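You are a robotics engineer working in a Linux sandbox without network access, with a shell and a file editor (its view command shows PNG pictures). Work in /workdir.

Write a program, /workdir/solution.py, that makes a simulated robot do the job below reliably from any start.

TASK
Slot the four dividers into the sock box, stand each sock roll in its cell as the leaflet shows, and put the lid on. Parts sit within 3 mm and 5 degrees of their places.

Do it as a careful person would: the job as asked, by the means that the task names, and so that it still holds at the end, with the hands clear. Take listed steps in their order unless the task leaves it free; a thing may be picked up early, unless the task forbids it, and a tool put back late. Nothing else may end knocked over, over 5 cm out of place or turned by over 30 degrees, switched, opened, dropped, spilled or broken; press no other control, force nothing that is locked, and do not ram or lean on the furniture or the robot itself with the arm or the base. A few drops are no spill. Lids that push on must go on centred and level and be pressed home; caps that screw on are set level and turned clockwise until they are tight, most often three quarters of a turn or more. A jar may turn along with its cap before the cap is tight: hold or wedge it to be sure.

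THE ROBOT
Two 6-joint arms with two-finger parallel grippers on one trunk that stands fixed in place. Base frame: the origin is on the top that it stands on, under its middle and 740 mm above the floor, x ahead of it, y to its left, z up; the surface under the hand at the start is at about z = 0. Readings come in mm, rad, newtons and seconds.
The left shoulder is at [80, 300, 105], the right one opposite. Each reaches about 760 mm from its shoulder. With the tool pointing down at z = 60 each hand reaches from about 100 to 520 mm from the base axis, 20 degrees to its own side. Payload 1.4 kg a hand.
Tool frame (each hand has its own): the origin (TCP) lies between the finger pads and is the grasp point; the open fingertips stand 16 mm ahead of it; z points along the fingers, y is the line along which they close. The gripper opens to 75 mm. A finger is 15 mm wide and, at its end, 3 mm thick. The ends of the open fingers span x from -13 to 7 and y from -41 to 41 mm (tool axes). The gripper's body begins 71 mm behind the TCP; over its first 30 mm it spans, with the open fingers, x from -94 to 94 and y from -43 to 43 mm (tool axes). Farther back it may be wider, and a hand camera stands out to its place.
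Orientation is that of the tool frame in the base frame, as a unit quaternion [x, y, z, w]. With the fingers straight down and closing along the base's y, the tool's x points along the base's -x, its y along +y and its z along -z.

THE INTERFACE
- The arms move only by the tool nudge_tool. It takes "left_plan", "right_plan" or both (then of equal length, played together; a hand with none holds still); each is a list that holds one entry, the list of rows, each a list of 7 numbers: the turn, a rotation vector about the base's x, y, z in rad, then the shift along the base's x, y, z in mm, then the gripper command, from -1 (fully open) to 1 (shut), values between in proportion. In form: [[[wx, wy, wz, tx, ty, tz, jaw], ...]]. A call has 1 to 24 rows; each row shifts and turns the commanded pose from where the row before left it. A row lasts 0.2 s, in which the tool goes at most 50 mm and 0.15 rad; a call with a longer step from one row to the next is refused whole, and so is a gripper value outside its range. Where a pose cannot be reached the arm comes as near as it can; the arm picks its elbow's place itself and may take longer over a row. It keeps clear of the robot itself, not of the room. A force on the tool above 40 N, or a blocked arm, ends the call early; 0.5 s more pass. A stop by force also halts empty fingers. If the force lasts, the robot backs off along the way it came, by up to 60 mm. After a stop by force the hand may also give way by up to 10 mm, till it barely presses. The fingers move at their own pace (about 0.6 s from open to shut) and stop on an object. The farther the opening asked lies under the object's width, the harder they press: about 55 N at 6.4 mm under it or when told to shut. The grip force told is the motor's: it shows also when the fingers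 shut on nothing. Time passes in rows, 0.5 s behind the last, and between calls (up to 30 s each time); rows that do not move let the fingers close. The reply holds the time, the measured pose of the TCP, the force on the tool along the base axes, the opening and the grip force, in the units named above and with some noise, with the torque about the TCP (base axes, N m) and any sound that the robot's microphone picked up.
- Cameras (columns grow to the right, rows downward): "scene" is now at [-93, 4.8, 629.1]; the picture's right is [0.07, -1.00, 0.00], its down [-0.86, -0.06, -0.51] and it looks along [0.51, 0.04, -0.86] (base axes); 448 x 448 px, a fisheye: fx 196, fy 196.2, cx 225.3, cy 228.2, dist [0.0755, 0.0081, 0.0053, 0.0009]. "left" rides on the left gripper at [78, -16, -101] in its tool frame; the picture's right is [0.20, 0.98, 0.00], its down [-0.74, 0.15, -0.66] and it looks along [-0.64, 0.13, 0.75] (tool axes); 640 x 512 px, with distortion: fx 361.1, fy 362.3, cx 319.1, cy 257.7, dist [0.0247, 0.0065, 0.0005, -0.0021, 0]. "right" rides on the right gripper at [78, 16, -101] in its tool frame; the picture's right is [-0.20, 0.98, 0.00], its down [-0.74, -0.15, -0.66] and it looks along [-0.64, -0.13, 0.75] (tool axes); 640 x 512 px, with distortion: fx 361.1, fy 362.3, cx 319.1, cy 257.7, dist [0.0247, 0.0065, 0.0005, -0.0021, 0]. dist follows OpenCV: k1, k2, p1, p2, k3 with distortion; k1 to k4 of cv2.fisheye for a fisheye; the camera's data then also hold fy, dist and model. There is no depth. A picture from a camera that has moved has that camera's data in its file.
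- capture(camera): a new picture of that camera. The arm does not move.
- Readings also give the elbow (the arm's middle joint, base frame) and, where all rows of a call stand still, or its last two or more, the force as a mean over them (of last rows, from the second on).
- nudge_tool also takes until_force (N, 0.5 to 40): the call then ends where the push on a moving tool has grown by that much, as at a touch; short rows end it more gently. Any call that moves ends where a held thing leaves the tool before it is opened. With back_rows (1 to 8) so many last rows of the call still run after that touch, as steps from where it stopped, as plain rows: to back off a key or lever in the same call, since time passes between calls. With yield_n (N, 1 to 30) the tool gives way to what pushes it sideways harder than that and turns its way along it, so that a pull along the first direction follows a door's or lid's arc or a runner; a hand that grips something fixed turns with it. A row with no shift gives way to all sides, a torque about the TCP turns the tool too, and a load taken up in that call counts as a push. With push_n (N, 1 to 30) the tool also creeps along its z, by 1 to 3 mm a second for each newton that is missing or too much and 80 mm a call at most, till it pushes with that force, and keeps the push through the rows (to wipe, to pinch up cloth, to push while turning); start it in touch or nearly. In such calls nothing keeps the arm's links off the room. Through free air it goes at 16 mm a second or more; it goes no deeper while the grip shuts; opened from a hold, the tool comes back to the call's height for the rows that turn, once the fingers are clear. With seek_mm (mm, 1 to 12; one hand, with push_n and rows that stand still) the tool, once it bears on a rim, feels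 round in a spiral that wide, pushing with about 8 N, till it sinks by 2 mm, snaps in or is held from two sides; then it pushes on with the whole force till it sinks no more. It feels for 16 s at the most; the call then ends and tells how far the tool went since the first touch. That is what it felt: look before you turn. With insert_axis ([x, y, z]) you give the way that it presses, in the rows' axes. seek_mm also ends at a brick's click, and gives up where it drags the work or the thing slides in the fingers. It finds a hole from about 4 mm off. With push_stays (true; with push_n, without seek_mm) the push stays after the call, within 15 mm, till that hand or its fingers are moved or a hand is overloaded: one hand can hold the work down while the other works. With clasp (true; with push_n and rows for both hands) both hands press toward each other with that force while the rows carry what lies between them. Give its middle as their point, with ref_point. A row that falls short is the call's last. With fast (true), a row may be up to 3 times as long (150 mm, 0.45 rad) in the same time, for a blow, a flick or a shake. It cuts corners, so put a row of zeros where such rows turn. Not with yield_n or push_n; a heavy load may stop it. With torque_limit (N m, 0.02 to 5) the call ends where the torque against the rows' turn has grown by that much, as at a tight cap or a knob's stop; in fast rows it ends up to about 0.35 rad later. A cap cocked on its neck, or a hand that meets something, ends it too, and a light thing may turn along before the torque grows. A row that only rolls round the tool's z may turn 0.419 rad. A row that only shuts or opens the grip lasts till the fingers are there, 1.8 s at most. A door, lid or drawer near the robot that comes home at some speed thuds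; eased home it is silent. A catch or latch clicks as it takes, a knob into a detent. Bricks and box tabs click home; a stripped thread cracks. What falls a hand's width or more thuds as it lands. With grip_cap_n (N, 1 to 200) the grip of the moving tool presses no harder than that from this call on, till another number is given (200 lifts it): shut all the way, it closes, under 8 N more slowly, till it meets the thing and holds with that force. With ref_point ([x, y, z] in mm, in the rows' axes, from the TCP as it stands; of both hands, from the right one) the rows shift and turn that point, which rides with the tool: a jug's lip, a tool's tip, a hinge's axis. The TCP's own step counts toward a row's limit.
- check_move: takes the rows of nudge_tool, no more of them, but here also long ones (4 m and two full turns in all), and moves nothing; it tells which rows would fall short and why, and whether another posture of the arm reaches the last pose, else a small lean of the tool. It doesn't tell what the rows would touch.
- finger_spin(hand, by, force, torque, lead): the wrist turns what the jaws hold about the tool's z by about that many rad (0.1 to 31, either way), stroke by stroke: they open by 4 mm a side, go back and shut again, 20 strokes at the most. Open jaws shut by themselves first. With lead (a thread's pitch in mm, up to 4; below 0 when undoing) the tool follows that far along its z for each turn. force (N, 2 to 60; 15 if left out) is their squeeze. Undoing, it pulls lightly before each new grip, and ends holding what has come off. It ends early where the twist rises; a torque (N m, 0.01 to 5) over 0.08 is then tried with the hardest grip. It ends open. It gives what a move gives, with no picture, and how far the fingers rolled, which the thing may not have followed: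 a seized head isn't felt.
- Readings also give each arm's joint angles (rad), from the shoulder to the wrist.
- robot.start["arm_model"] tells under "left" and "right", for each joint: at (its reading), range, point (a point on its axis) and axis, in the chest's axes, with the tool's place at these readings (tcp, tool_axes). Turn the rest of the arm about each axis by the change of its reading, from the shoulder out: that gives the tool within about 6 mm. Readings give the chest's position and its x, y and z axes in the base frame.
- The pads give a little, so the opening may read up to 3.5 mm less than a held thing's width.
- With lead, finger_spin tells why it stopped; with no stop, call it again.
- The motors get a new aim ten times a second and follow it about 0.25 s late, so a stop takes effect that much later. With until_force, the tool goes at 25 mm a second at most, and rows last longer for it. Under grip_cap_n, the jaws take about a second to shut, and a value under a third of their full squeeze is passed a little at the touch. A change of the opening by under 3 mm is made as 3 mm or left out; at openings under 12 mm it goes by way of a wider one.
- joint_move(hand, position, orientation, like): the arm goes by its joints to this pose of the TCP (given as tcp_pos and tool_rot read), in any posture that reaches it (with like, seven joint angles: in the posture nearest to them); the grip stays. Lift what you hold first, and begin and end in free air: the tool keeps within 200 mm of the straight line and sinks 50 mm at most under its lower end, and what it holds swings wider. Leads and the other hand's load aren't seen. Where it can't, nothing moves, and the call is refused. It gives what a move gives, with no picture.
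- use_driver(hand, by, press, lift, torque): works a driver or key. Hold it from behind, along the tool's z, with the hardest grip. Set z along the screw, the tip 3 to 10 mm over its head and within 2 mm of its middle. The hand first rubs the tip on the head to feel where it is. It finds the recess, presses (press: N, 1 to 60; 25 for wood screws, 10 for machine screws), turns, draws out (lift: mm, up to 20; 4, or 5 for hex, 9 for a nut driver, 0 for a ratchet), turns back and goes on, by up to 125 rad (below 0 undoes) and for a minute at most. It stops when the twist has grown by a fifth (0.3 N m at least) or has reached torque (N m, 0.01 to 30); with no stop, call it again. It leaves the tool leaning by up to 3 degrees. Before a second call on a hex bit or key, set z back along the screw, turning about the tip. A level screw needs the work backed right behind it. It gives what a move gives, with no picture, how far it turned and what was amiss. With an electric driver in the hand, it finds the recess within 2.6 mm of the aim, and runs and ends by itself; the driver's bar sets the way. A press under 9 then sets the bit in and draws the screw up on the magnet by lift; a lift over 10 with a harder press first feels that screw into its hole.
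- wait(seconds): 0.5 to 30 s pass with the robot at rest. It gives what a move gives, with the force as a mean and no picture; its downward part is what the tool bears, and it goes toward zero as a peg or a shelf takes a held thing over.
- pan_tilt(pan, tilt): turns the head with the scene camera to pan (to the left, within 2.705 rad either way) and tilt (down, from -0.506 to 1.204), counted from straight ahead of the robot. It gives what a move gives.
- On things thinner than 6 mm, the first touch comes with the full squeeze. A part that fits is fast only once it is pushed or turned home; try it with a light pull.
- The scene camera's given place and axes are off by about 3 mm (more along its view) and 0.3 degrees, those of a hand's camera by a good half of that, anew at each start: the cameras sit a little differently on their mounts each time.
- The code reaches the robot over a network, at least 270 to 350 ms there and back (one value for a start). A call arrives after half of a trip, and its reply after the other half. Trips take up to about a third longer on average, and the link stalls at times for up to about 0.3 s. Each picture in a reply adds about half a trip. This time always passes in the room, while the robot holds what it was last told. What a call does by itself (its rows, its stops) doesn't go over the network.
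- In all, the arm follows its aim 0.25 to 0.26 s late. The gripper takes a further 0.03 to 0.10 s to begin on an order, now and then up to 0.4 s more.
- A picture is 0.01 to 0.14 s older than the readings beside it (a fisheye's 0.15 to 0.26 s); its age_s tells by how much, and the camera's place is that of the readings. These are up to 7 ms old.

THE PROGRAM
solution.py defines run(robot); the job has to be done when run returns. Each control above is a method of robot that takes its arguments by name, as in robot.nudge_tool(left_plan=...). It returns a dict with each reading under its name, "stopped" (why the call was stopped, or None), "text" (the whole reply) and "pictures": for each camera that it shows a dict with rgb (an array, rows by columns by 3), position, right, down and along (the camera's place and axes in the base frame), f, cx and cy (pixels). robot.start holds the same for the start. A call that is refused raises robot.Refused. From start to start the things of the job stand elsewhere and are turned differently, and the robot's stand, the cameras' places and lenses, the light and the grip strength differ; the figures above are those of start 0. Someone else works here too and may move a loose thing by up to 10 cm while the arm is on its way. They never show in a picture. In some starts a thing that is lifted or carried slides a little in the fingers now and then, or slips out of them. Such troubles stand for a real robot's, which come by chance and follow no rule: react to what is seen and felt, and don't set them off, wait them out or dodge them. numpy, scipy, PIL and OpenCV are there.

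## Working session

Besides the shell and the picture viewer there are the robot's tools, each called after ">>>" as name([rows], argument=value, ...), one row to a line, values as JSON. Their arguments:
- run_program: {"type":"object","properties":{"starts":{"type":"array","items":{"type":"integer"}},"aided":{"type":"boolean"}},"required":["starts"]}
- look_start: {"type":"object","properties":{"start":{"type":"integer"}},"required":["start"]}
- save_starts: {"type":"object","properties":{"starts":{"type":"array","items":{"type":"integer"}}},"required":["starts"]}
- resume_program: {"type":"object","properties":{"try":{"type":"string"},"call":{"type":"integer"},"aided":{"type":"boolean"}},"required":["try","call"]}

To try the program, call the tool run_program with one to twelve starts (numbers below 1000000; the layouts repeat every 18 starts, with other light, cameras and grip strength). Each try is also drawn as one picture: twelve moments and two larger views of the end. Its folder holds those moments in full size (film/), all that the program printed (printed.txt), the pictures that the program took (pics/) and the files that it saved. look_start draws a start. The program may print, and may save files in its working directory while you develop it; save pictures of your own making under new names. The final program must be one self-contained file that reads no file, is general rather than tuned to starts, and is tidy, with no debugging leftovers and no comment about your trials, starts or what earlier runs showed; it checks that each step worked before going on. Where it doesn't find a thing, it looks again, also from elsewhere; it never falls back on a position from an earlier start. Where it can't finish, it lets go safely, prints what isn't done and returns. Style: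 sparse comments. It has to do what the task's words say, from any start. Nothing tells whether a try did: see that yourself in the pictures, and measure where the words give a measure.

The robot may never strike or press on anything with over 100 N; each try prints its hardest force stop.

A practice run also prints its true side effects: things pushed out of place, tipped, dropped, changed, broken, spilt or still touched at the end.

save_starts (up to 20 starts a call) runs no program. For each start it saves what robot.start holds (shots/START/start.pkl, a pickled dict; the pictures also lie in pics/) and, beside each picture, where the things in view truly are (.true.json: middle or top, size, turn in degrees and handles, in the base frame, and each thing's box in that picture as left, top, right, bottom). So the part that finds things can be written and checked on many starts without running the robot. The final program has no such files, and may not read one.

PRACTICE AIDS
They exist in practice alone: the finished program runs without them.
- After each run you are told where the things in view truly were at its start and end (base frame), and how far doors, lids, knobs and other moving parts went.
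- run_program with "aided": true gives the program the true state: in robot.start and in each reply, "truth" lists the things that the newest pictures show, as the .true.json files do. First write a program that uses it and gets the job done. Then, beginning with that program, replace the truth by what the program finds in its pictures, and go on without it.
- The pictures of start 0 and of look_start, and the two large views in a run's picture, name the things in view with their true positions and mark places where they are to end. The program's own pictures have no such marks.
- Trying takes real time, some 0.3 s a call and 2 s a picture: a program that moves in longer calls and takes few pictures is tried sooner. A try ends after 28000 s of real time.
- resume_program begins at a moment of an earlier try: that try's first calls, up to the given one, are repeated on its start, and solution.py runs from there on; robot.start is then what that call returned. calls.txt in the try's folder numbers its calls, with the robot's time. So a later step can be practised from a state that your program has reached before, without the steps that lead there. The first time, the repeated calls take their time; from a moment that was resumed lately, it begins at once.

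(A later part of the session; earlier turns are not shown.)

```bash
cd /workdir && cat src/a_geom.py src/b_arm.py
```

```text
"""Assembles the sock organiser: dividers, sock rolls, lid. Lengths are in mm, angles in rad."""
from contextlib import suppress

import cv2
import numpy as np
from scipy.ndimage import map_coordinates, maximum_filter, uniform_filter1d
from scipy.optimize import linear_sum_assignment
from scipy.signal import fftconvolve
from scipy.spatial.transform import Rotation as Rot

DEG = np.pi / 180
X, Y, Z = np.eye(3)
DOWN = np.diag([-1.0, 1.0, -1.0])

# The product's measures. The box's x runs from its label to its back, a divider's x along it.
BOX, WALL, RIM, FLOOR = np.array([116.0, 137.0]), 7.0, 80.0, 6.0
PITCH = np.array([74.0, 88.0])
LENGTH, THICK, TALL, CHAMFER = {'long': 258.0, 'short': 216.0}, {'long': 4.0, 'short': 3.5}, 48.0, 3.0
ROLL_R, ROLL_H, SPIRAL = 24.0, 64.0, 8.4
LID_BAR, LID_TOP, LID_PLUG, KNOB_R, KNOB_TOP = 19.0, 11.0, 5.0, 14.0, 35.0
SHEET, SHEET_LEAN, PANEL = np.array([420.0, 297.0]), 28.5 * DEG, np.array([0, -151.3, 64.5])


class Trouble(Exception):
    """A step did not work out."""


# ---------------------------------------------------------------- geometry

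def unit(v):
    v = np.asarray(v, float)
    return v / (np.linalg.norm(v, axis=-1, keepdims=True) + 1e-12)


def rot(v):
    return Rot.from_rotvec(v).as_matrix()


def rotvec(R):
    return Rot.from_matrix(R).as_rotvec()


def frame(p=(0, 0, 0), R=None):
    T = np.eye(4)
    T[:3, 3] = p
    if R is not None:
        T[:3, :3] = R
    return T


def upright(p, yaw=0.0):
    return frame(p, rot(Z * yaw))


def yaw_of(T):
    return np.arctan2(T[1, 0], T[0, 0])


def wrap(a, period=2 * np.pi):
    return (a + period / 2) % period - period / 2


def inv(T):
    return frame(-T[:3, :3].T @ T[:3, 3], T[:3, :3].T)


def apply(T, P):
    return np.asarray(P, float) @ T[:3, :3].T + T[:3, 3]


def shifted(T, d):
    return frame(T[:3, 3] + d, T[:3, :3])


def twist(d):
    return frame(d[3:], rot(d[:3]))


def untwist(T):
    return np.r_[rotvec(T[:3, :3]), T[:3, 3]]


def adjoint(T):
    """Carries a twist from the frame T into the frame in which T is given."""
    A = np.kron(np.eye(2), T[:3, :3])
    A[3:, :3] = np.cross(T[:3, 3], T[:3, :3].T).T
    return A


def spread(turn, shift):
    """Covariance of a twist, from deviations in degrees and mm."""
    return np.diag(np.r_[np.ones(3) * turn * DEG, np.ones(3) * shift] ** 2)


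def tool_at(p, yaw, lean=0.0):
    """Fingers down with the camera looking along yaw; lean tips them that way."""
    return frame(p, rot(Z * yaw) @ rot(-Y * lean) @ DOWN)


def grid(*axes):
    return np.stack(np.meshgrid(*axes, indexing='ij'), -1).reshape(-1, len(axes)).astype(float)


def ring(radius, z, n=16):
    a = np.arange(n) * 2 * np.pi / n
    return np.c_[radius * np.cos(a), radius * np.sin(a), np.full(n, z)]


class Kinematics:
    JOINTS = [0, 1, 3, 4, 5, 6]

    def __init__(self, model, chest):
        self.home = np.array(model['at'])[self.JOINTS]
        self.low, self.high = np.array(model['range'])[self.JOINTS].T
        self.point = np.array(model['point'])[self.JOINTS] + chest
        self.axis = unit(np.array(model['axis'])[self.JOINTS])
        self.tool = frame(model['tcp'] + chest, Rot.from_matrix(np.array(model['tool_axes']).T).as_matrix())
        self.base = self.point[0] * [1, 1, 0]
        self.cross = np.array([np.cross(a, np.eye(3)).T for a in self.axis])

    def chain(self, q):
        """Tool frames, joint points and joint axes for rows of joint angles."""
        d = np.atleast_2d(q) - self.home
        T = np.tile(np.eye(4), (len(d), 1, 1))
        points, axes = [], []
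        for j, K in enumerate(self.cross):
            points.append(T[:, :3, :3] @ self.point[j] + T[:, :3, 3])
            axes.append(T[:, :3, :3] @ self.axis[j])
            step = np.tile(np.eye(4), (len(d), 1, 1))
            step[:, :3, :3] += np.sin(d[:, j, None, None]) * K + (1 - np.cos(d[:, j, None, None])) * (K @ K)
            step[:, :3, 3] = self.point[j] - step[:, :3, :3] @ self.point[j]
            T = T @ step
        return T @ self.tool, np.stack(points, 1), np.stack(axes, 1)

    def pose(self, q):
        return self.chain(q)[0][0]

    def jacobian(self, q):
        """Twist of the tool in its own frame for each joint."""
        T, P, A = (a[0] for a in self.chain(q))
        return np.c_[A @ T[:3, :3], np.cross(A, T[:3, 3] - P) @ T[:3, :3]].T

    def solve(self, goals):
        """Joint angles for each tool frame; NaN where there are none."""
        goals = np.asarray(goals).reshape(-1, 4, 4)
        wrist = goals[:, :3, :3] @ apply(inv(self.tool), self.point[5]) + goals[:, :3, 3] - self.base
        ahead = self.tool[:3, 3] - self.base
        q = np.tile(self.home, (len(goals), 1))
        q[:, 0] += self.axis[0, 2] * (np.arctan2(wrist[:, 1], wrist[:, 0]) - np.arctan2(ahead[1], ahead[0]))
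        T, _, A = self.chain(q)
        q[:, 5] += np.arctan2((np.cross(T[:, :3, 1], goals[:, :3, 1]) * A[:, 5]).sum(1), (T[:, :3, 1] * goals[:, :3, 1]).sum(1))
        for _ in range(25):
            T, P, A = self.chain(q)
            e = np.c_[rotvec(goals[:, :3, :3] @ T[:, :3, :3].transpose(0, 2, 1)), (goals - T)[:, :3, 3] / 200]
            if np.abs(e).max() < 2e-5:
                break
            J = np.concatenate([A, np.cross(A, T[:, None, :3, 3] - P) / 200], 2)
            dq = np.linalg.solve(J @ J.transpose(0, 2, 1) + 1e-3 * np.eye(6), J @ e[..., None])[..., 0]
            q += dq * np.minimum(1, 0.4 / (np.abs(dq).max(1, keepdims=True) + 1e-9))
        q[:, 5] = wrap(q[:, 5])
        q[np.abs(e).max(1) > 1e-3] = np.nan
        return q

    def margin(self, q):
        """Least angle to a joint's end or to the stretched elbow."""
        m = np.minimum(q - self.low - [0, 0, 0.3, 0, 0, 0], self.high - q).min(-1)
        return np.where(np.isnan(m), -9.0, m)


# ---------------------------------------------------------------- arms

LINK = 45.0


class Solid:
    """A block about the frame T, widened by a radius."""

    def __init__(self, T, half, radius=0.0):
        self.T, self.back, self.half, self.radius = T, inv(T), np.array(half, float), radius

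    def hull(self):
        P = grid(*[[-1, 0, 1]] * 3) * self.half
        return apply(self.T, (P[:, None] + ring(self.radius, 0, 8)).reshape(-1, 3))

    def gap(self, P):
        d = np.abs(apply(self.back, P)) - self.half
        a, b, c = np.moveaxis(d, -1, 0)
        flat = np.hypot(np.maximum(a, 0), np.maximum(b, 0)) + np.minimum(np.maximum(a, b), 0) - self.radius
        return np.hypot(np.maximum(flat, 0), np.maximum(c, 0)) + np.minimum(np.maximum(flat, c), 0)


def block(T, half, height, radius=0.0):
    return Solid(T @ frame(Z * height / 2), [*half, height / 2], radius)


def post(p, radius, height):
    return block(frame([p[0], p[1], 0]), [0, 0], height, radius)


MAST = [Solid(frame([-83, 0, 305], rot(-Y * 0.32)), [17, 15, 270]), block(frame(), [36, 36], 70), post([0, 0], 52, 40)]
KEEP_OFF = [Solid(solid.T, solid.half + Z * margin, solid.radius + margin) for solid, margin in zip(MAST, (15, 6, 5))]


def link_points(P):
    """Points along the links, from the wrist to the shoulder."""
    return np.stack([P[:, 5], P[:, 4]] + [P[:, j] + s * (P[:, j - 1] - P[:, j]) for j in (3, 2) for s in np.arange(5) / 5] + [P[:, 1]], 1)


def hand_hulls(width):
    """Convex parts of the hand that its camera sees, in the tool frame."""
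    tip = [[9, 0, 17], [9, 3, 17], [-5, 0, 17], [-5, 3, 17]]
    knee = [[9, 0, -13], [9, 8, -13], [-26, 0, -10], [-26, 8, -13]]
    root = [[10, 28, -52], [10, 28, -72], [10, 0, -72], [-62, 0, -62], [-62, 28, -62]]
    parts = [(np.array(P) + [0, width / 2, 0]) * [1, s, 1] for s in (1, -1) for P in (tip + knee, knee + root)]
    return parts + [grid([-60, 10], np.array([-38, 28]) + width / 2, [-63, -75]), grid([-90, 8], [-46, 46], [-70, -85])]


def hand_balls(width, side):
    """Rows of x, y, z and radius that fill the hand, in the tool frame."""
    finger = np.array([[6.5, 1.5, 14.5, 1.5], [-2.5, 1.5, 14.5, 1.5], [5.5, 2.5, 2, 2.5], [-11, 2.5, 2, 2.5], [4, 3.8, -12, 3.8],
                       [-9, 3.8, -12, 3.8], [-22, 3.8, -12, 3.8], [1, 7, -26, 7], [-15, 7, -26, 7], [-30, 7, -28, 7],
                       [-2, 12, -45, 12], [-22, 12, -45, 12], [-42, 12, -48, 12], [-4, 14, -62, 14], [-48, 14, -62, 14]])
    finger[:, 1] += width / 2
    body = np.r_[np.c_[grid([-78, -52, -26, 0], [-30, 0, 30], [-86]), np.full(12, 17)], np.c_[grid([-90], [-40, 40], [-76, -96]), np.full(4, 6)]]
    return np.r_[finger, finger * [1, -1, 1, 1], body, [[78, -16 * side, -101, 22], [45, -10 * side, -112, 16]]]


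class Arm:
    # How far off may be: the joints' zeros, the tool's frame, the arm's foot, and each joint by its play.
    ERRORS = np.r_[np.array([0.5, 0.2, 0.5, 2, 2, 2, 0.3, 0.3, 0.3]) * DEG, 2, 2, 2, np.array([0.3, 1, 0.1]) * DEG, 7, 7, 2,
                   np.array([0.13, 0.13, 0.08, 0.16, 0.2, 0.1]) * DEG]
    SAG = 0.0019 * DEG  # of the shoulder, for each mm that the wrist stands out

    def __init__(self, robot, name, chest):
        self.robot, self.name, self.side = robot, name, 1 if name == 'left' else -1
        self.kin = Kinematics(robot.start['arm_model'][name], chest)
        self.read(robot.start)
        self.aim, self.sent, self.opening, self.adrift, self.calibrated = self.q, self.kin.pose(self.q), 75.0, False, False
        self.held, self.hold = None, None  # the thing in the fingers, and its frame in the tool's
        self.stand = [post(self.kin.base, 60, 130), block(frame(self.kin.base - Y * 50 * self.side), [42, 58], 45)]
        self.lag = np.array([[-2, -2, -4, -6, -7, -9], [2, 4, 2, 8, 7, 9]]) / 1000
        self.mount = inv(self.told) @ View(robot.start['pictures'][name]).T
        self.bias, self.doubt, self.seen_at = np.zeros(24), np.diag(self.ERRORS ** 2), self.q
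        self.raised = self.kin.solve([tool_at(self.kin.base + [r, 0, z], 0, lean * DEG) for r, z, lean in
                                      ((270, 195, 15), (350, 215, 28), (200, 190, 10), (300, 260, 40), (430, 230, 40))])

    def read(self, reply):
        """Takes the readings; the tool's pose is told more finely than the joints."""
        name = self.name
        q = np.array(reply[name + '_joint angles'])[Kinematics.JOINTS]
        self.told = frame(reply[name + '_tcp_pos'], Rot.from_quat(reply[name + '_tool_rot']).as_matrix())
        weight = np.array([1000, 1000, 1000, 8, 8, 8])
        J = self.kin.jacobian(q) * weight[:, None]
        self.q = q + np.linalg.solve(J.T @ J + 800 ** 2 * np.eye(6), J.T @ (weight * untwist(inv(self.kin.pose(q)) @ self.told)))
        self.reply, self.width, self.force = reply, reply[name + '_width'], np.array(reply[name + '_wrist_force'])

    def offset(self, q):
        wrist = self.kin.chain(np.nan_to_num(q))[1][:, 5] - self.kin.base
        return self.bias[:6] + self.bias[18:] + np.outer(self.SAG * np.hypot(wrist[:, 0], wrist[:, 1]), np.eye(6)[1])

    def foot(self):
        return frame(self.kin.base) @ twist(self.bias[12:18]) @ frame(-self.kin.base)

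    def chain(self, q):
        """True tool frames and joint points, as far as the camera has shown them."""
        T, P, _ = self.kin.chain(q + self.offset(q))
        return self.foot() @ T @ twist(self.bias[6:12]), apply(self.foot(), P)

    def pose(self, q=None):
        return self.chain(self.q if q is None else q)[0][0]

    def solve(self, goals):
        q = self.kin.solve(inv(self.foot()) @ np.asarray(goals) @ inv(twist(self.bias[6:12])))
        return q - self.offset(q - self.offset(q))

    def effect(self):
        """Twist of the camera for each error."""
        J = self.kin.jacobian(self.q)
        return adjoint(inv(self.mount)) @ np.c_[J, np.eye(6), adjoint(inv(self.pose()) @ frame(self.kin.base)), J]

    def camera(self):
        """The camera's frame and its covariance; the joints' play is known only near where it was last seen."""
        keep = np.r_[np.ones(18), np.full(6, np.exp(-np.linalg.norm(self.q - self.seen_at) / 0.5 - 0.05))]
        self.bias, self.seen_at = self.bias * keep, self.q
        self.doubt = self.doubt * np.outer(keep, keep) + np.diag((1 - keep ** 2) * self.ERRORS ** 2)
        return self.pose() @ self.mount, self.effect() @ self.doubt @ self.effect().T

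    def learn(self, error, C):
        """Takes in by what twist the camera was seen to be off."""
        H = self.effect()
        gain = self.doubt @ H.T @ np.linalg.inv(H @ self.doubt @ H.T + C)
        self.bias = self.bias + gain @ error
        self.doubt = self.doubt - gain @ H @ self.doubt

    def forget(self, T, C):
        """Allows for the frame T, which the arm goes by, to be off by the covariance C."""
        A = adjoint(shifted(T, -self.kin.base))
        self.doubt[12:18, 12:18] += A @ C @ A.T
        self.calibrated = False

    def centre(self, y):
        """Moves the tool's frame sideways to where the pads were seen to meet."""
        self.bias[10] += y
        self.mount, self.hold = shifted(self.mount, -Y * y), shifted(self.hold, -Y * y)

    def gaps(self, q, solids, width=None):
        """For rows of joint angles: the least gap of arm and load to the robot or the solids, and the height of hand and load."""
        def parts(T, P):
            return np.einsum('nij,kj->nki', T[:, :3, :3], balls[:, :3]) + T[:, None, :3, 3], link_points(P)

        def least(solids, hand, links):
            points, radii = np.concatenate([hand, links], 1), np.r_[balls[:, 3], np.full(links.shape[1], LINK)]
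            return [(solid.gap(points) - radii).min(1) for solid in solids]

        q, balls = np.nan_to_num(q), hand_balls(self.opening if width is None else width, self.side)
        if self.held:
            balls = np.r_[balls, np.c_[apply(self.hold, self.held.balls[:, :3]), self.held.balls[:, 3]]]
        hand, links = parts(*self.kin.chain(q)[:2])  # the robot keeps clear of itself by its readings
        own = np.linalg.norm(hand[:, :, None] - links[:, None, -5:], axis=3).min(2) - LINK
        gaps = [(own - balls[:, 3]).min(1)] + least(self.stand, hand, links[:, :0]) + least(KEEP_OFF, hand, links)
        hand, links = parts(*self.chain(q))
        gaps += [links[..., 2].min(1) - LINK] + least(solids, hand, links)
        return np.c_[np.min(gaps, 0), (hand[..., 2] - balls[:, 3]).min(1)]

    def body(self):
        """The arm as solids."""
        T, P = self.chain(self.q)
        links = [Solid(frame(p), [0, 0, LINK], LINK) for p in link_points(P)[0]]
        return links + self.stand + [Solid(T[0] @ frame([0, 0, -55]), [100, 60, 75])]

    def send(self, aims):
        """Plays a row for each of the aimed joint angles. The robot rounds rows, so what is cut off goes into the next."""
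        rows = []
        for T in self.kin.chain(aims)[0]:
            turn, shift = rotvec(T[:3, :3] @ self.sent[:3, :3].T).round(4), (T - self.sent)[:3, 3].round(1)
            self.sent = frame(self.sent[:3, 3] + shift, rot(turn) @ self.sent[:3, :3])
            rows.append([*turn.tolist(), *shift.tolist(), float(1 - self.opening / 37.5)])
        self.aim = aims[-1]
        for i in range(0, len(rows), 24):
            self.read(self.robot.nudge_tool(**{self.name + '_plan': [rows[i:i + 24]]}))
            if self.reply['stopped'] or 'out of reach' in self.reply['text']:
                self.aim, self.sent, self.adrift = self.q, self.kin.pose(self.q), True
                raise Trouble(f"{self.name} arm stopped: {self.reply['stopped'] or 'out of reach'}")
            if self.dropped():
                raise Trouble(f'the {self.held} has left the fingers')

    def dropped(self):
        return self.held and self.width < self.held.width / 2 - 0.5

    def steps(self, a, b, pace):
        """Joint angles from a to b, so close that the tool goes about pace mm from one to the next."""
        T = self.kin.chain(np.linspace(a, b, 9))[0]
        way = np.linalg.norm(np.diff(T[:, :3, 3], axis=0), axis=1).max()
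        turn = np.linalg.norm(rotvec(T[1:, :3, :3] @ T[:-1, :3, :3].transpose(0, 2, 1)), axis=1).max()
        return np.linspace(a, b, 1 + max(1, int(np.ceil(8 * max(way, 310 * turn) / pace))))[1:]

    def follow(self, path, pace=40.0, learn=0.2):
        """Follows joint angles, aiming past each by what friction holds the joint back."""
        aims, at, way = [self.aim], self.q, np.zeros(6)
        for q in path:
            go = np.abs(q - at) > 0.0007
            way = np.where(go, np.sign(q - at), way)
            aims += list(self.steps(aims[-1], np.where(go, q - np.where(way > 0, *self.lag), aims[-1]), pace))
            at = np.where(go, q, at)
        ease = [aims[-1] + (aims[-2] - aims[-1]) * s for s in (0.4, 0.1, 0, 0)]
        self.send(aims[1:-1] + ease)
        miss = np.clip(self.q - self.aim - np.where(way > 0, *self.lag), -0.006, 0.006) * (way != 0)
        self.lag += learn * miss * np.array([np.where(way > 0, 1, 0.3), np.where(way > 0, 0.3, 1)])

    def glide(self, goal, pace=15.0, learn=0.2):
        """Goes straight to a pose."""
        T = self.pose()
        d = untwist(inv(T) @ goal)
        n = int(max(np.linalg.norm(d[3:]), 310 * np.linalg.norm(d[:3])) / pace * 1.1) + 1
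        path = self.solve([T @ twist(d * (k + 1) / n) for k in range(n)])
        if self.kin.margin(path).min() < -0.01:
            raise Trouble(f'{self.name} arm cannot reach')
        self.follow(path, min(2 * pace + 6, 42), learn)

    def sink(self, goal, heights, give, learn=0.0):
        """Goes down to a pose by steps, till something holds it back by more than give; returns the height that is left."""
        left = heights[0]
        for height in heights:
            height = max(height, left - give - 1.5)
            self.glide(shifted(goal, Z * height), 3, learn)
            left = (self.pose() - goal)[2, 3]
            if left > height + give or self.force[2] > 25:
                break
        return left

    def settle(self, goal, point=(0, 0, 0), near=0.7, turn=0.006, tries=5):
        """Creeps to a pose; the big joints make up, at the point, for steps that are too fine for the wrist."""
        for _ in range(tries):
            e = untwist(inv(self.pose()) @ goal)
            off = e[3:] + np.cross(e[:3], point)
            if np.linalg.norm(off) < near and np.linalg.norm(e[:3]) < turn:
                break
            J = self.kin.jacobian(self.q)
            dq = np.linalg.solve(J, e)
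            dq[3:] *= np.abs(dq[3:]) > 0.6 * turn
            J = J[3:] + np.cross(J[:3].T, point).T
            dq[:3] = np.linalg.solve(J[:, :3], off - J[:, 3:] @ dq[3:])
            self.follow([self.q + np.clip(dq, -0.1, 0.1)], 8, 0.4)

    def way_up(self, T, height, back=0.0):
        """Joint angles that rise from a pose; they tip the tool and draw it in no more than the reach asks for."""
        radial = (T[:3, 3] - self.kin.base) * [1, 1, 0]
        out, behind, draw = unit(radial), unit(np.cross(Z, T[:3, 1])), np.clip(0.75 * (np.linalg.norm(radial) - 250), -75, 150)
        for tip in sorted(np.arange(-21, 31, 3) * DEG, key=abs):
            q = self.solve([frame(T[:3, 3] + Z * height * s + (behind * back - out * tip * draw) * s ** 2,
                                  rot(np.cross(out, Z) * tip * s ** 2) @ T[:3, :3]) for s in np.linspace(0, 1, 7)])
            if self.kin.margin(q).min() > 0.02:
                return q
        raise Trouble(f'{self.name} arm cannot reach')

    def rise(self, height=95.0):
        """Goes up till hand and load are that high."""
        missing = height - self.gaps([self.q], [])[0, 1]
        if missing > 3:
            self.follow(self.way_up(self.pose(), missing)[1:], 20)

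    def travel(self, goal, solids):
        """Goes to joint angles above the rolls, by way of raised poses or a random search where the straight way is blocked."""
        start, known = self.q, {}
        ends = self.gaps([start, goal], solids) - 2

        def free(a, b, gain=45):
            if (key := (a.tobytes(), b.tobytes(), gain)) not in known:
                q = self.steps(a, b, 10)
                need = np.minimum(*(end + np.outer(np.linalg.norm(q - at, axis=1), [gain, 45]) for end, at in zip(ends, (start, goal))))
                known[key] = (self.gaps(q, solids) >= np.minimum(need, [15, 15 + ROLL_H])).all()
            return known[key]

        def vias(raised, *ends):
            return [np.r_[a[0], raised[1:5], b[5]] for a, b in ends]

        middle, ways = (start + goal) / 2, [[]]
        for q in self.raised:
            ways += [vias(q, (a, a)) for a in (middle, start, goal)]
            ways += [vias(q, (start, start), (goal, goal)), vias(q, (start, start), (start, goal), (goal, goal)),
                     vias(q, (start, start), (goal, start), (goal, goal)), vias(q, (start, start), (start, 0 * q), (goal, 0 * q), (goal, goal))]
            ways += [vias(q, (start, start)) + vias(p, (goal, goal)) for p in self.raised]
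        ways = sorted(([start, *way, goal] for way in ways), key=lambda way: np.linalg.norm(np.diff(way, axis=0), axis=1).sum())
        way = next((way[1:] for way in ways if all(free(a, b) for a, b in zip(way, way[1:]))), None)
        self.follow(way or self.search(start, goal, lambda a, b: free(a, b, 8)))
        if self.adrift:
            with suppress(self.robot.Refused):
                self.read(self.robot.joint_move(hand=self.name, position=self.sent[:3, 3].tolist(), like=self.reply[self.name + '_joint angles'],
                                                orientation=Rot.from_matrix(self.sent[:3, :3]).as_quat().tolist()))
                self.adrift = False

    def search(self, start, goal, free):
        """A way between joint angles: trees of free steps grow from both ends till they meet."""
        def nearest(tree, q):
            return min(tree, key=lambda way: np.linalg.norm(way[-1] - q))

        trees, rng = ([[start]], [[goal]]), np.random.default_rng(0)
        for k in range(3000):
            target = np.clip(rng.normal((start + goal) / 2, np.abs(start - goal) / 2 + 0.4), self.kin.low + [0.1, 0.1, 0.4, 0.1, 0.1, 0.1], self.kin.high - 0.1)
            way = nearest(trees[k % 2], target)
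            q = way[-1] + unit(target - way[-1]) * min(0.35, np.linalg.norm(target - way[-1]))
            if self.pose(q)[2, 2] < -0.6 and free(way[-1], q):
                trees[k % 2].append(way + [q])
                other = nearest(trees[1 - k % 2], q)
                if free(q, other[-1]):
                    way, short = (way + [q] + other[::-1])[::-1 if k % 2 else 1], []
                    while len(way) > 1:
                        way = way[next((i for i in range(len(way) - 1, 1, -1) if free(way[0], way[i])), 1):]
                        short.append(way[0])
                    return short
        raise Trouble(f'no free way for the {self.name} arm')

    def grip(self, opening):
        """The fingers shake the arm toward its aim, so the aim is first brought to where it stands."""
        self.send([self.q - self.lag.mean(0)] * 2)
        self.opening = opening
        self.send([self.aim] * 3)

    def look(self, picture, table):
        view = View(picture, table)
        view.T, view.C = self.camera()
        for P in hand_hulls(self.width):
            view.hide(apply(inv(self.mount), P), 6)
        return view

    def fix(self, view, model, T):
        """Corrects the arm's pose and the view's by a thing that stands at T."""
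        A = adjoint(inv(view.T) @ T)
        back = np.linalg.inv(A)
        fit = Fit(view, model, T, back @ view.C @ back.T + spread(0.15, 0.7), 50 if view.C[2, 2] > DEG ** 2 / 4 else 25)
        if fit.hits >= 25 and fit.share > 0.55 and fit.strain < 45:
            C = np.linalg.inv(fit.H + np.linalg.inv(spread(30, 300)))
            self.learn(-A @ C @ fit.pull, A @ (C + spread(0.05, 0.2)) @ A.T)
            view.T, view.C = self.pose() @ self.mount, self.effect() @ self.doubt @ self.effect().T
            fit.good = True
        return fit
```

```bash
cd /workdir && cat src/c_view.py src/d_find.py
```

```text
# ---------------------------------------------------------------- pictures

class View:
    """A picture with its lens; T is the camera's frame."""

    def __init__(self, picture, table=100.0):
        self.rgb = cv2.GaussianBlur(np.asarray(picture['rgb'], np.float32), (0, 0), 0.6) + 4
        self.size = np.array(self.rgb.shape[1::-1])
        self.f, self.c = np.array([picture['f'], picture.get('fy', picture['f'])]), np.array([picture['cx'], picture['cy']])
        self.k = np.r_[picture.get('dist', []), np.zeros(5)]
        self.fisheye = picture.get('model') == 'fisheye'
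        self.T = frame(picture['position'], Rot.from_matrix(np.array([picture[a] for a in ('right', 'down', 'along')]).T).as_matrix())
        self.free = np.ones(self.rgb.shape[:2], np.uint8)
        self.balance(table)

    def balance(self, table):
        """Measures colours against the table's: tone holds the logs of brightness, red to green and blue to green."""
        r, g, b = np.moveaxis(self.rgb / np.float32(table), -1, 0)
        self.light = (r + g + 0.5 * b) / 2.5
        self.channels = np.stack([r - b, self.light, 4 * r - 5.8 * g + 1.8 * b], -1)
        self.tone = np.log(np.stack([np.cbrt(r * g * b), r / g, b / g], -1))
        warm = self.tone[..., 1] - self.tone[..., 2]
        self.wood = np.clip((warm - 0.25) / 0.25, 0, 1) * (self.tone[..., 1] < 0.75 * warm) * (self.tone[..., 1] > 0.1)

    def pixels(self, P):
        """Pixels of points in the camera's frame."""
        x, y, z = np.moveaxis(P, -1, 0)
        k = self.k
        if self.fisheye:
            r = np.hypot(x, y) + 1e-9
            t = np.minimum(np.arctan2(r, z), 1.5)
            s = t * np.polyval([*k[3::-1], 1], t * t) / r
            return np.stack([x * s, y * s], -1) * self.f + self.c
        z = np.maximum(z, 0.3 * np.hypot(x, y) + 1e-6)
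        x, y = x / z, y / z
        r2 = x * x + y * y
        s = np.polyval([k[4], k[1], k[0], 1], np.minimum(r2, 2))
        return np.stack([x * s + 2 * k[2] * x * y + k[3] * (r2 + 2 * x * x), y * s + 2 * k[3] * x * y + k[2] * (r2 + 2 * y * y)], -1) * self.f + self.c

    def project(self, P):
        return self.pixels(apply(inv(self.T), P))

    def at(self, image, uv):
        flat = uv.reshape(-1, uv.shape[-2], 2).astype(np.float32)
        return cv2.remap(image, flat, None, cv2.INTER_LINEAR).reshape(uv.shape[:-1] + image.shape[2:])

    def sample(self, image, P):
        """An image's values at points of the room, and whether these are in sight."""
        uv = self.project(P)
        return self.at(image, uv), self.at(self.free, uv) > 0

    def hide(self, P, pad=3):
        """Marks the outline of points in the camera's frame as covered."""
        if not self.fisheye:
            a, b = P[P[:, 2] > 5, None], P[P[:, 2] <= 5]
            P = np.r_[a[:, 0], (a + (b - a) * (a[..., 2:] - 5) / (a[..., 2:] - b[:, 2:])).reshape(-1, 3)]
            if not len(P):
                return
            area, P = cv2.intersectConvexConvex(cv2.convexHull(np.float32(P[:, :2] / P[:, 2:])), np.float32([[-1, -1], [1, -1], [1, 1], [-1, 1]]))
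            if area <= 0:
                return
            P = np.c_[P[:, 0], np.ones(len(P))]
        hull = cv2.convexHull(self.pixels(P).round().astype(np.int32))
        cv2.fillConvexPoly(self.free, hull, 0)
        cv2.polylines(self.free, [hull], True, 0, 2 * pad + 1)

    def cover(self, solids, pad=1):
        for solid in solids:
            self.hide(apply(inv(self.T), solid.hull()), pad)


WARM, LIGHT, RED, ANY = range(4)  # oak is the warmest thing in sight, walnut the reddest


def edge(a, b, side, channel, step=5.0, weight=1.0):
    """Rows of point, tangent, the side on which the channel is higher, that channel and a weight."""
    a, b = np.asarray(a, float), np.asarray(b, float)
    n = max(1, round(np.linalg.norm(b - a) / step))
    return np.c_[a + np.outer((np.arange(n) + 0.5) / n, b - a), np.tile([*unit(b - a), *side, channel, weight], (n, 1))]


def sides(half):
    """Outward normal, tangent, distance and half length of a rectangle's sides."""
    return [(s * u, t, a, b) for u, t, (a, b) in ((X, Y, half), (Y, X, half[::-1])) for s in (1, -1)]


def profiles(view, E, T, reach):
    """Contrast across each edge point in sight, and how its pixel moves across the edge with a twist of T."""
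    P = apply(T, E[:, :3])
    uv = view.pixels(P)
    keep = (P[:, 2] > 20) & (uv > 3).all(1) & (uv < view.size - 4).all(1)
    E, P, uv = E[keep], P[keep], uv[keep]
    if not len(E):
        return E, uv, np.zeros((0, 2 * reach + 1)), np.zeros(0, bool), np.zeros((0, 6))
    t = unit(view.pixels(P + E[:, 3:6] @ T[:3, :3].T) - uv)
    n = t @ [[0, 1], [-1, 0]]
    n *= np.where(((view.pixels(P + E[:, 6:9] @ T[:3, :3].T) - uv) * n).sum(1) < 0, -1, 1)[:, None]
    across = uv[:, None] + np.arange(-reach - 1, reach + 2)[:, None] * n[:, None]
    value = sum(view.at(view.channels, across + s * t[:, None]) for s in (-2, 0, 2)) / 3
    g = (value[:, 2:] - value[:, :-2]) / (uniform_filter1d(value[..., 1], 9, axis=1)[:, 1:-1, None] + 0.1)
    g = np.choose(E[:, 9:10].astype(int), [*np.moveaxis(g, 2, 0), np.linalg.norm(g[..., :2], axis=2)])
    free = view.at(view.free, across[:, 1:-1]) > 0
    J = np.stack([((view.pixels(apply(T @ twist(d), E[:, :3])) - uv) * n).sum(1) / d.sum() for d in np.diag([1e-4] * 3 + [0.02] * 3)], 1)
    return E, uv, g * free, free.all(1), J


class Fit:
    """Fits a model's edges, from the frame T with the covariance C; model(eye) lists the edges seen from eye."""

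    def __init__(self, view, model, T, C, search=50):
        self.T, self.C, self.hits, self.share, self.strain, self.good = T, C, 0, 0.0, 0.0, False
        start, prior, d = inv(view.T) @ T, np.linalg.inv(C), np.zeros(6)

        def look(reach):
            T = start @ twist(d)
            return profiles(view, model(inv(T)[:3, 3]), T, reach)

        if search:
            E, _, g, _, J = look(search)
            if len(E) < 8:
                return
            rng, S, strength = np.random.default_rng(0), 1.5 * C, np.tanh(np.maximum(g, 0) / 0.1).astype(np.float32)
            for blur in np.geomspace(max(search / 8, 1.5), 1, 8):
                soft = cv2.GaussianBlur(strength, (0, 1), blur) * np.sqrt(blur) * E[:, 10:11]
                D = rng.multivariate_normal(d, S, 1200, method='cholesky')
                k = np.clip((D @ J.T).round().astype(int) + search, 0, 2 * search)
                best = D[np.argsort(0.5 * ((D @ prior) * D).sum(1) - soft[np.arange(len(E)), k].sum(1))[:60]]
                d, S = best[:20].mean(0), 1.3 * np.cov(best.T) + 1e-4 * C
        for reach in (2, 2, 2) if view.fisheye else (6, 4, 3, 3, 2):
            E, uv, g, free, J = look(reach + 1)
            if free.sum() < 8:
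                return
            k = 1 + np.argmax(g[:, 1:-1] * np.exp(-0.25 * np.linspace(-1, 1, 2 * reach + 1) ** 2), 1)
            a, b, c = (g[np.arange(len(g)), k + i] for i in (-1, 0, 1))
            good = free & (b > 0.025) & (b >= np.maximum(a, c))
            off = k - reach - 1 + np.clip(0.5 * (a - c) / np.minimum(a - 2 * b + c, -1e-6), -0.5, 0.5)
            step = np.zeros(6)
            for _ in range(6):
                w = good * E[:, 10] * np.minimum(b / 0.1, 1) ** 2 / (1 + ((off - J @ step) / (0.3 * reach)) ** 2) ** 2 / 0.8 ** 2
                H = J.T @ (J * w[:, None])
                step = np.linalg.solve(H + prior, J.T @ (w * off) - prior @ d)
            d = untwist(twist(d) @ twist(step))
        self.edges, self.uv, self.free, self.hit = E, uv, free, good & (np.abs(off - J @ step) < 1)
        self.T, self.C, self.d, self.H = T @ twist(d), np.linalg.inv(H + prior), d, H
        self.pull = (H + prior) @ d
        self.hits, self.share, self.strain = self.hit.sum(), self.hit.sum() / free.sum(), d @ prior @ d


# ---------------------------------------------------------------- finding things

# Tones of the socks, as View.tone measures them.
SOCKS = {'black': (-0.8, 0.02, 0.02), 'grey': (-0.02, 0.01, 0.0), 'white': (0.45, 0.03, -0.04),
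         'blue': (-0.31, -0.28, 0.43), 'green': (-0.41, -0.4, -0.34), 'teal': (-0.27, -0.62, 0.01),
         'red': (-0.41, 0.79, -0.04), 'yellow': (0.0, 0.17, -0.87), 'pink': (0.22, 0.38, 0.11)}
MAP_X, MAP_Y = np.arange(-240, 960, 4.0), np.arange(-640, 1000, 4.0)
MAP = grid(MAP_X, MAP_Y).reshape(len(MAP_X), len(MAP_Y), 2)


def level(P, z):
    return np.concatenate([P[..., :2], np.full(P.shape[:-1] + (1,), z)], -1)


def outline(half, z, step=12.0):
    return np.concatenate([edge(u * a - t * b + z * Z, u * a + t * b + z * Z, u, 0, step)[:, :3] for u, t, a, b in sides(half)])


def match(view, image, inside, outside, yaws=(0.0,), hidden=0.5):
    """For each yaw, a map of the table: the image's mean at a shape's inside points less that at its outside points."""
    points = np.r_[inside, outside]
    weights = np.r_[np.full(len(inside), 1 / len(inside)), np.full(len(outside), -1 / len(outside))]
    half = int(np.linalg.norm(points[:, :2], axis=1).max() / 4) + 1
    score = np.zeros((len(yaws), *MAP.shape[:2]), np.float32)
    for z in np.unique(points[:, 2]):
        value, free = view.sample(image, level(MAP, z))
        plane, on = np.float32((value - hidden) * free), points[:, 2] == z
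        for k, yaw in enumerate(yaws):
            kernel = np.zeros((2 * half + 1,) * 2, np.float32)
            np.add.at(kernel, tuple(((points[on] @ rot(Z * yaw).T)[:, :2] / 4).round().astype(int).T + half), weights[on])
            score[k] += cv2.filter2D(plane, -1, kernel, borderType=cv2.BORDER_CONSTANT)
    return score


def best_match(score, yaws):
    k, i, j = np.unravel_index(score.argmax(), score.shape)
    return upright([*MAP[i, j], 0], yaws[k]), score.max()


def flat(turn, shift, rise=0.5):
    """Covariance for a thing that stands on the table."""
    return np.diag(np.array([0.1 * DEG, 0.1 * DEG, turn * DEG, shift, shift, rise]) ** 2)


def levelled(T, z=0.0):
    return upright([T[0, 3], T[1, 3], z], yaw_of(T))


def box_outline(eye):
    return np.concatenate([edge(u * a - t * (b - 5) + Z * z, u * a + t * (b - 5) + Z * z, -u, WARM, 8)
                           for u, t, a, b in sides(BOX) for z in [RIM if eye @ u < a else 0]])


def find_box(view):
    yaws = np.arange(-90, 90, 4) * DEG
    T, score = best_match(match(view, view.wood, np.r_[outline(BOX - 7, 0), outline(BOX - 7, RIM), outline(BOX / 2, RIM)],
                                np.r_[outline(BOX + 45, 0), outline(BOX + 25, RIM)], yaws), yaws)
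    fit = Fit(view, box_outline, T, flat(3, 8), 8)
    if score > 0.4 and fit.share > 0.5:
        T = levelled(fit.T)
        return T if T[:3, 0] @ T[:3, 3] > 0 else T @ upright([0, 0, 0], np.pi)


def frame_edges(half, bar, z):
    """Both borders of a wooden frame's lit top."""
    return np.concatenate([edge(u * (a - d) - t * (b - d - 3) + Z * z, u * (a - d) + t * (b - d - 3) + Z * z, u * s, LIGHT)
                           for u, t, a, b in sides(half) for d, s in ((0, -1), (bar, 1))])


def lid_edges(eye):
    """The lid's frame has its origin under the plug."""
    return frame_edges(BOX, LID_BAR, LID_TOP)


def find_lid(view):
    yaws = np.arange(-90, 90, 3) * DEG
    T, score = best_match(match(view, view.wood, outline(BOX - LID_BAR / 2, LID_TOP),
                                np.r_[outline(BOX - 35, LID_TOP), outline(BOX + 14, LID_TOP)], yaws), yaws)
    fit = Fit(view, lid_edges, T, flat(2, 5), 4)
    if score > 0.35 and fit.share > 0.4:
        return levelled(fit.T)


def sheet_edges(eye):
    """The leaflet's frame has its origin at the middle of its lower edge, z up the sheet and y to its left."""
    w, h = SHEET[0] / 2, SHEET[1]
    return np.r_[edge(-Y * w, Y * w, Z, LIGHT), edge(Z * h - Y * w, Z * h + Y * w, -Z, LIGHT),
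                 edge(Y * w, Y * w + Z * h, -Y, LIGHT), edge(-Y * w, Z * h - Y * w, Y, LIGHT)]


def find_sheet(view, box):
    lean = frame(R=rot(Y * SHEET_LEAN))
    inside = apply(lean, np.r_[grid([0], np.arange(-200, 201, 20), [9]), grid([0], [-203, 203], [40, 80, 120])])
    outside = np.r_[grid([-12], np.arange(-200, 201, 20), [0]), apply(lean, grid([0], [-222, 222], [9, 40, 80, 120]))]
    yaws = yaw_of(box) + np.arange(-40, 41, 2) * DEG
    score = match(view, np.clip((view.light - 1.1) / 0.4, 0, 1) * (view.wood < 0.5), inside, outside, yaws)
    T, score = best_match(score * (apply(inv(box), level(MAP, 0))[..., 0] > BOX[0]), yaws)
    C = adjoint(inv(lean)) @ flat(1.5, 5) @ adjoint(inv(lean)).T + np.diag([0, 2 * DEG, 0, 0, 0, 0]) ** 2
    fit = Fit(view, sheet_edges, T @ lean, C, 6)
    if score > 0.4:
        return fit.T


def box_edges(eye):
    E = []
    for u, t, a, b in sides(BOX):
        E.append(edge(u * a - t * (b - 3) + Z * RIM, u * a + t * (b - 3) + Z * RIM, -u, WARM if eye @ u < a else LIGHT))
        E.append(edge(u * (a - WALL) - t * (b - 10) + Z * RIM, u * (a - WALL) + t * (b - 10) + Z * RIM, u, LIGHT))
    return np.concatenate(E)


def spirals(view, T, reach):
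    """Centres, scores and tones of the socks' spirals in the plane of T, the best first."""
    x, y = np.mgrid[-19:20, -19:20]
    r, angle = np.hypot(x, y), np.arctan2(y, x)
    window = np.clip((18 - r) / 3, 0, 1) * np.clip(r / 3, 0, 1)
    window /= window.sum()
    wave = np.exp(1j * (r * 2 * np.pi / SPIRAL - angle))
    sectors = window * np.maximum(np.cos(angle - np.arange(8)[:, None, None] * np.pi / 4), 0) ** 2 * 4
    axis = np.arange(-reach - 19, reach + 20)
    tone, free = view.sample(view.tone, apply(T, grid(axis, axis, [0])).reshape(len(axis), len(axis), 3))
    detail = np.clip(tone[..., 0] - cv2.GaussianBlur(tone[..., 0], (0, 0), 2.5), -0.15, 0.15) * free
    power, seen = (fftconvolve(a, window, 'valid') for a in (detail ** 2, free * 1.0))
    answer = fftconvolve(detail, (window * wave)[::-1, ::-1], 'valid')
    score = np.abs(answer) / np.sqrt(power + 0.015 ** 2) * (seen > 0.8)
    found = []
    for i, j in np.argwhere((score == maximum_filter(score, 35)) & (score > 0.3)):
        if min(i, j) > 0 and max(i, j) < 2 * reach:
            patch = np.s_[i:i + 39, j:j + 39]
            fine = [0.5 * (a - c) / (a - 2 * b + c) for a, b, c in (score[i - 1:i + 2, j], score[i, j - 1:j + 2])]
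            match = (sectors * detail[patch] * (wave * np.conj(answer[i, j])).real).sum((1, 2)) / abs(answer[i, j])
            even = np.sort(match / np.sqrt((sectors * detail[patch] ** 2).sum((1, 2)) + 0.015 ** 2))[:4].mean()
            if even > 0.2:
                found.append((apply(T, np.r_[np.array([i, j]) - reach + fine, 0]), even, np.median(tone[patch][(r < 17) & free[patch]], 0)))
    return sorted(found, key=lambda f: -f[1])


def tone_gap(tone, name):
    """How far a tone lies from a sock's, in standard deviations."""
    want = np.array(SOCKS[name])
    return np.linalg.norm((tone - want) / np.r_[0.2, np.full(2, 0.04 + 0.1 * np.linalg.norm(want[1:]))], axis=-1)


def table_top(view, limit, known):
    """A map of the table: the hull of its grey within a limiting map, and of what is known to stand on it."""
    tone, free = view.sample(view.tone, level(MAP, 0))
    grey = np.uint8((np.abs(tone) < [0.3, 0.05, 0.05]).all(-1) & free & limit)
    _, label, stats, _ = cv2.connectedComponentsWithStats(cv2.erode(grey, np.ones((7, 7))))
    hull = cv2.convexHull(cv2.findNonZero(np.uint8((label == 1 + stats[1:, 4].argmax()) | known)))
    return cv2.erode(cv2.fillConvexPoly(np.zeros_like(grey), hull, 1), np.ones((5, 5))) > 0


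def roll_hints(view):
    """A map of how likely the scene picture makes a roll. Grey shows by its shaded foot, white by its top."""
    shade, maps = view.tone[..., 0], []
    plain = (np.abs(view.tone[..., 1:]) < 0.09).all(-1)
    bare = plain & (np.abs(shade + 0.12) < 0.33)
    for name, tone in SOCKS.items():
        if name == 'grey':
            around = cv2.medianBlur(np.uint8(np.clip(128 + 100 * shade, 0, 255)), 31) / 100 - 1.28
            like = np.clip(cv2.GaussianBlur(np.abs(shade - around), (0, 0), 1.5) / 0.15, 0, 1) * plain * (np.abs(shade + 0.2) < 0.45)
        else:
            lit = view.tone + np.clip(tone[0] - shade, 0, 0.1 if name == 'white' else 0.7)[..., None] * X
            like = np.clip(3.5 - tone_gap(lit, name), 0, 1) * ~bare
        heights = {'grey': (-8, 12), 'white': (52, 64)}.get(name, (4, 32, 60))
        inside, outside = np.concatenate([ring(r, z, 8) for r in (8, 17) for z in heights]), np.r_[ring(42, heights[0]), ring(42, heights[-1])]
        maps.append(match(view, np.float32(np.maximum(like, 0.15 * ~bare)), inside, outside, hidden=0.2)[0])
    return np.max(maps, 0)


def rack_hints(view):
    """A map of how much wood stands about each place."""
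    return match(view, view.wood, np.concatenate([ring(r, TALL / 2, r // 3) for r in (30, 60, 90, 120)]), ring(220, 0, 40), hidden=0)[0]


def divider_edges(kind, held=False, above=-1.0):
    """The divider's frame has its origin at the middle of its lower edge."""
    x, y, c, channel = LENGTH[kind] / 2, THICK[kind] / 2, CHAMFER, ANY if held else WARM if kind == 'long' else RED
    corners = np.array([[x - c, 0, TALL], [c - x, 0, TALL], [-x, 0, TALL - c], [-x, 0, c], [c - x, 0, 0], [x - c, 0, 0], [x, 0, c], [x, 0, TALL - c]])
    ahead = np.roll(corners, -1, 0)
    normals = unit(np.cross(Y, ahead - corners))

    def model(eye):
        E, seen = [], ((eye - corners) * normals).sum(1) > 0
        for k, (a, b, n) in enumerate(zip(corners, ahead, normals)):
            if held or n[2] > -0.5:
                for t in (Y, -Y):
                    if seen[k] != (eye @ t > y):
                        E.append(edge(a + t * y, b + t * y, -n - t, channel, 3))
                    elif seen[k] and n[2] > 0.9:
                        E.append(edge(a + t * y, b + t * y, -t, LIGHT, 3))
            if seen[k] != seen[k - 1]:
                E.append(edge(a - Y / 2, a + Y / 2, -n - normals[k - 1], channel, weight=4))
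            elif seen[k] and abs(a[0]) == x:
                E.append(edge(a - Y / 2, a + Y / 2, Z, LIGHT, weight=3))
        E = np.concatenate(E)
        return E[E[:, 2] > above - 0.5]
    return model


def find_dividers(views, T, clear):
    """Kinds and frames of the dividers that stand about the frame T, roughly along its x, where clear(points) holds."""
    along, across, slopes = np.arange(-260, 261, 2.0), np.arange(-220, 221.0), np.arange(-0.5, 0.5, 0.008)
    ridges, tones = [], []
    for z in TALL + np.array([0, 4, 8]):
        P = apply(T, grid(along, across, [z])).reshape(len(along), len(across), 3)
        total = count = tone = 0
        for view in views:
            value, free = view.sample(view.channels, P)
            value = cv2.GaussianBlur(value, (0, 0), 0.7, sigmaY=1.5)
            beside = np.maximum(np.roll(value, 4, 1), np.roll(value, -4, 1))
            ridge = (value - beside)[..., [WARM, RED]].max(-1) / (value[..., LIGHT] + 0.2)
            free = cv2.erode(np.uint8(free), np.ones((3, 9)))
            total += free * (np.clip(ridge / 0.12, 0, 1) * (value[..., WARM] > 0.2 * value[..., LIGHT]) * clear(P) - 0.35)
            count, tone = count + free, tone + value * free[..., None]
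        ridges.append(np.float32(total / np.maximum(count, 1)))
        tones.append(tone)
    found = []
    while len(found) < 6:
        best = (0,)
        for k, ridge in enumerate(ridges):
            for slope in slopes:
                straight = cv2.warpAffine(ridge, np.array([[1, 2 * slope, along[0] * slope], [0, 1, 0]]), ridge.shape[::-1], flags=17)
                sums = np.cumsum(straight, 0)
                sums = sums[110:] - sums[:-110]
                i, j = np.unravel_index(sums.argmax(), sums.shape)
                best = max(best, (sums[i, j], k, slope, i, j))
        if best[0] < 20:
            break
        _, k, slope, i, j = best
        line = np.arange(len(along)), np.clip(j + along * slope, 0, len(across) - 1).round().astype(int)
        tone = (tones[k][line] * np.maximum(ridges[k][line], 0)[:, None])[i:i + 110].sum(0)
        kind = 'short' if tone[RED] > tone[WARM] else 'long'
        n = round(LENGTH[kind] / 2 / np.hypot(1, slope))
        sums = np.convolve(ridges[k][line], np.ones(n), 'same')
        x = np.average(along, weights=np.exp(sums - sums.max()))
        found.append((kind, T @ upright([x, across[j] + x * slope, 4 * k], np.arctan(slope))))
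        for ridge in ridges:
            ridge[(np.abs(across - across[j] - along[:, None] * slope) < 16) & (np.abs(along - x) < n + 30)[:, None]] = -0.35
    return found


def read_panel(view, sheet):
    """The leaflet's view from above: names of the rolls by cell, back row first and from the left."""
    fit = Fit(view, sheet_edges, sheet, spread(2, 8), 40)
    discs = PANEL + grid([0], [0], [24.5, 0, -24.5])[:, None] + grid([0], [29.3, 0, -29.3], [0])
    tone, free = view.sample(view.tone, apply(fit.T, discs.reshape(9, 1, 3) + ring(5.5, 0)[:, ::-1]))
    tone = np.median(tone, 1) - [np.median(tone[..., 0]) + 0.15, 0.05, -0.08]
    cost = np.array([tone_gap(tone / 0.65, name) for name in SOCKS]).T
    cells, names = linear_sum_assignment(cost ** 2)
    if fit.share > 0.5 and free.all() and cost[cells, names].max() < 5:
        return [list(SOCKS)[k] for k in names]
```

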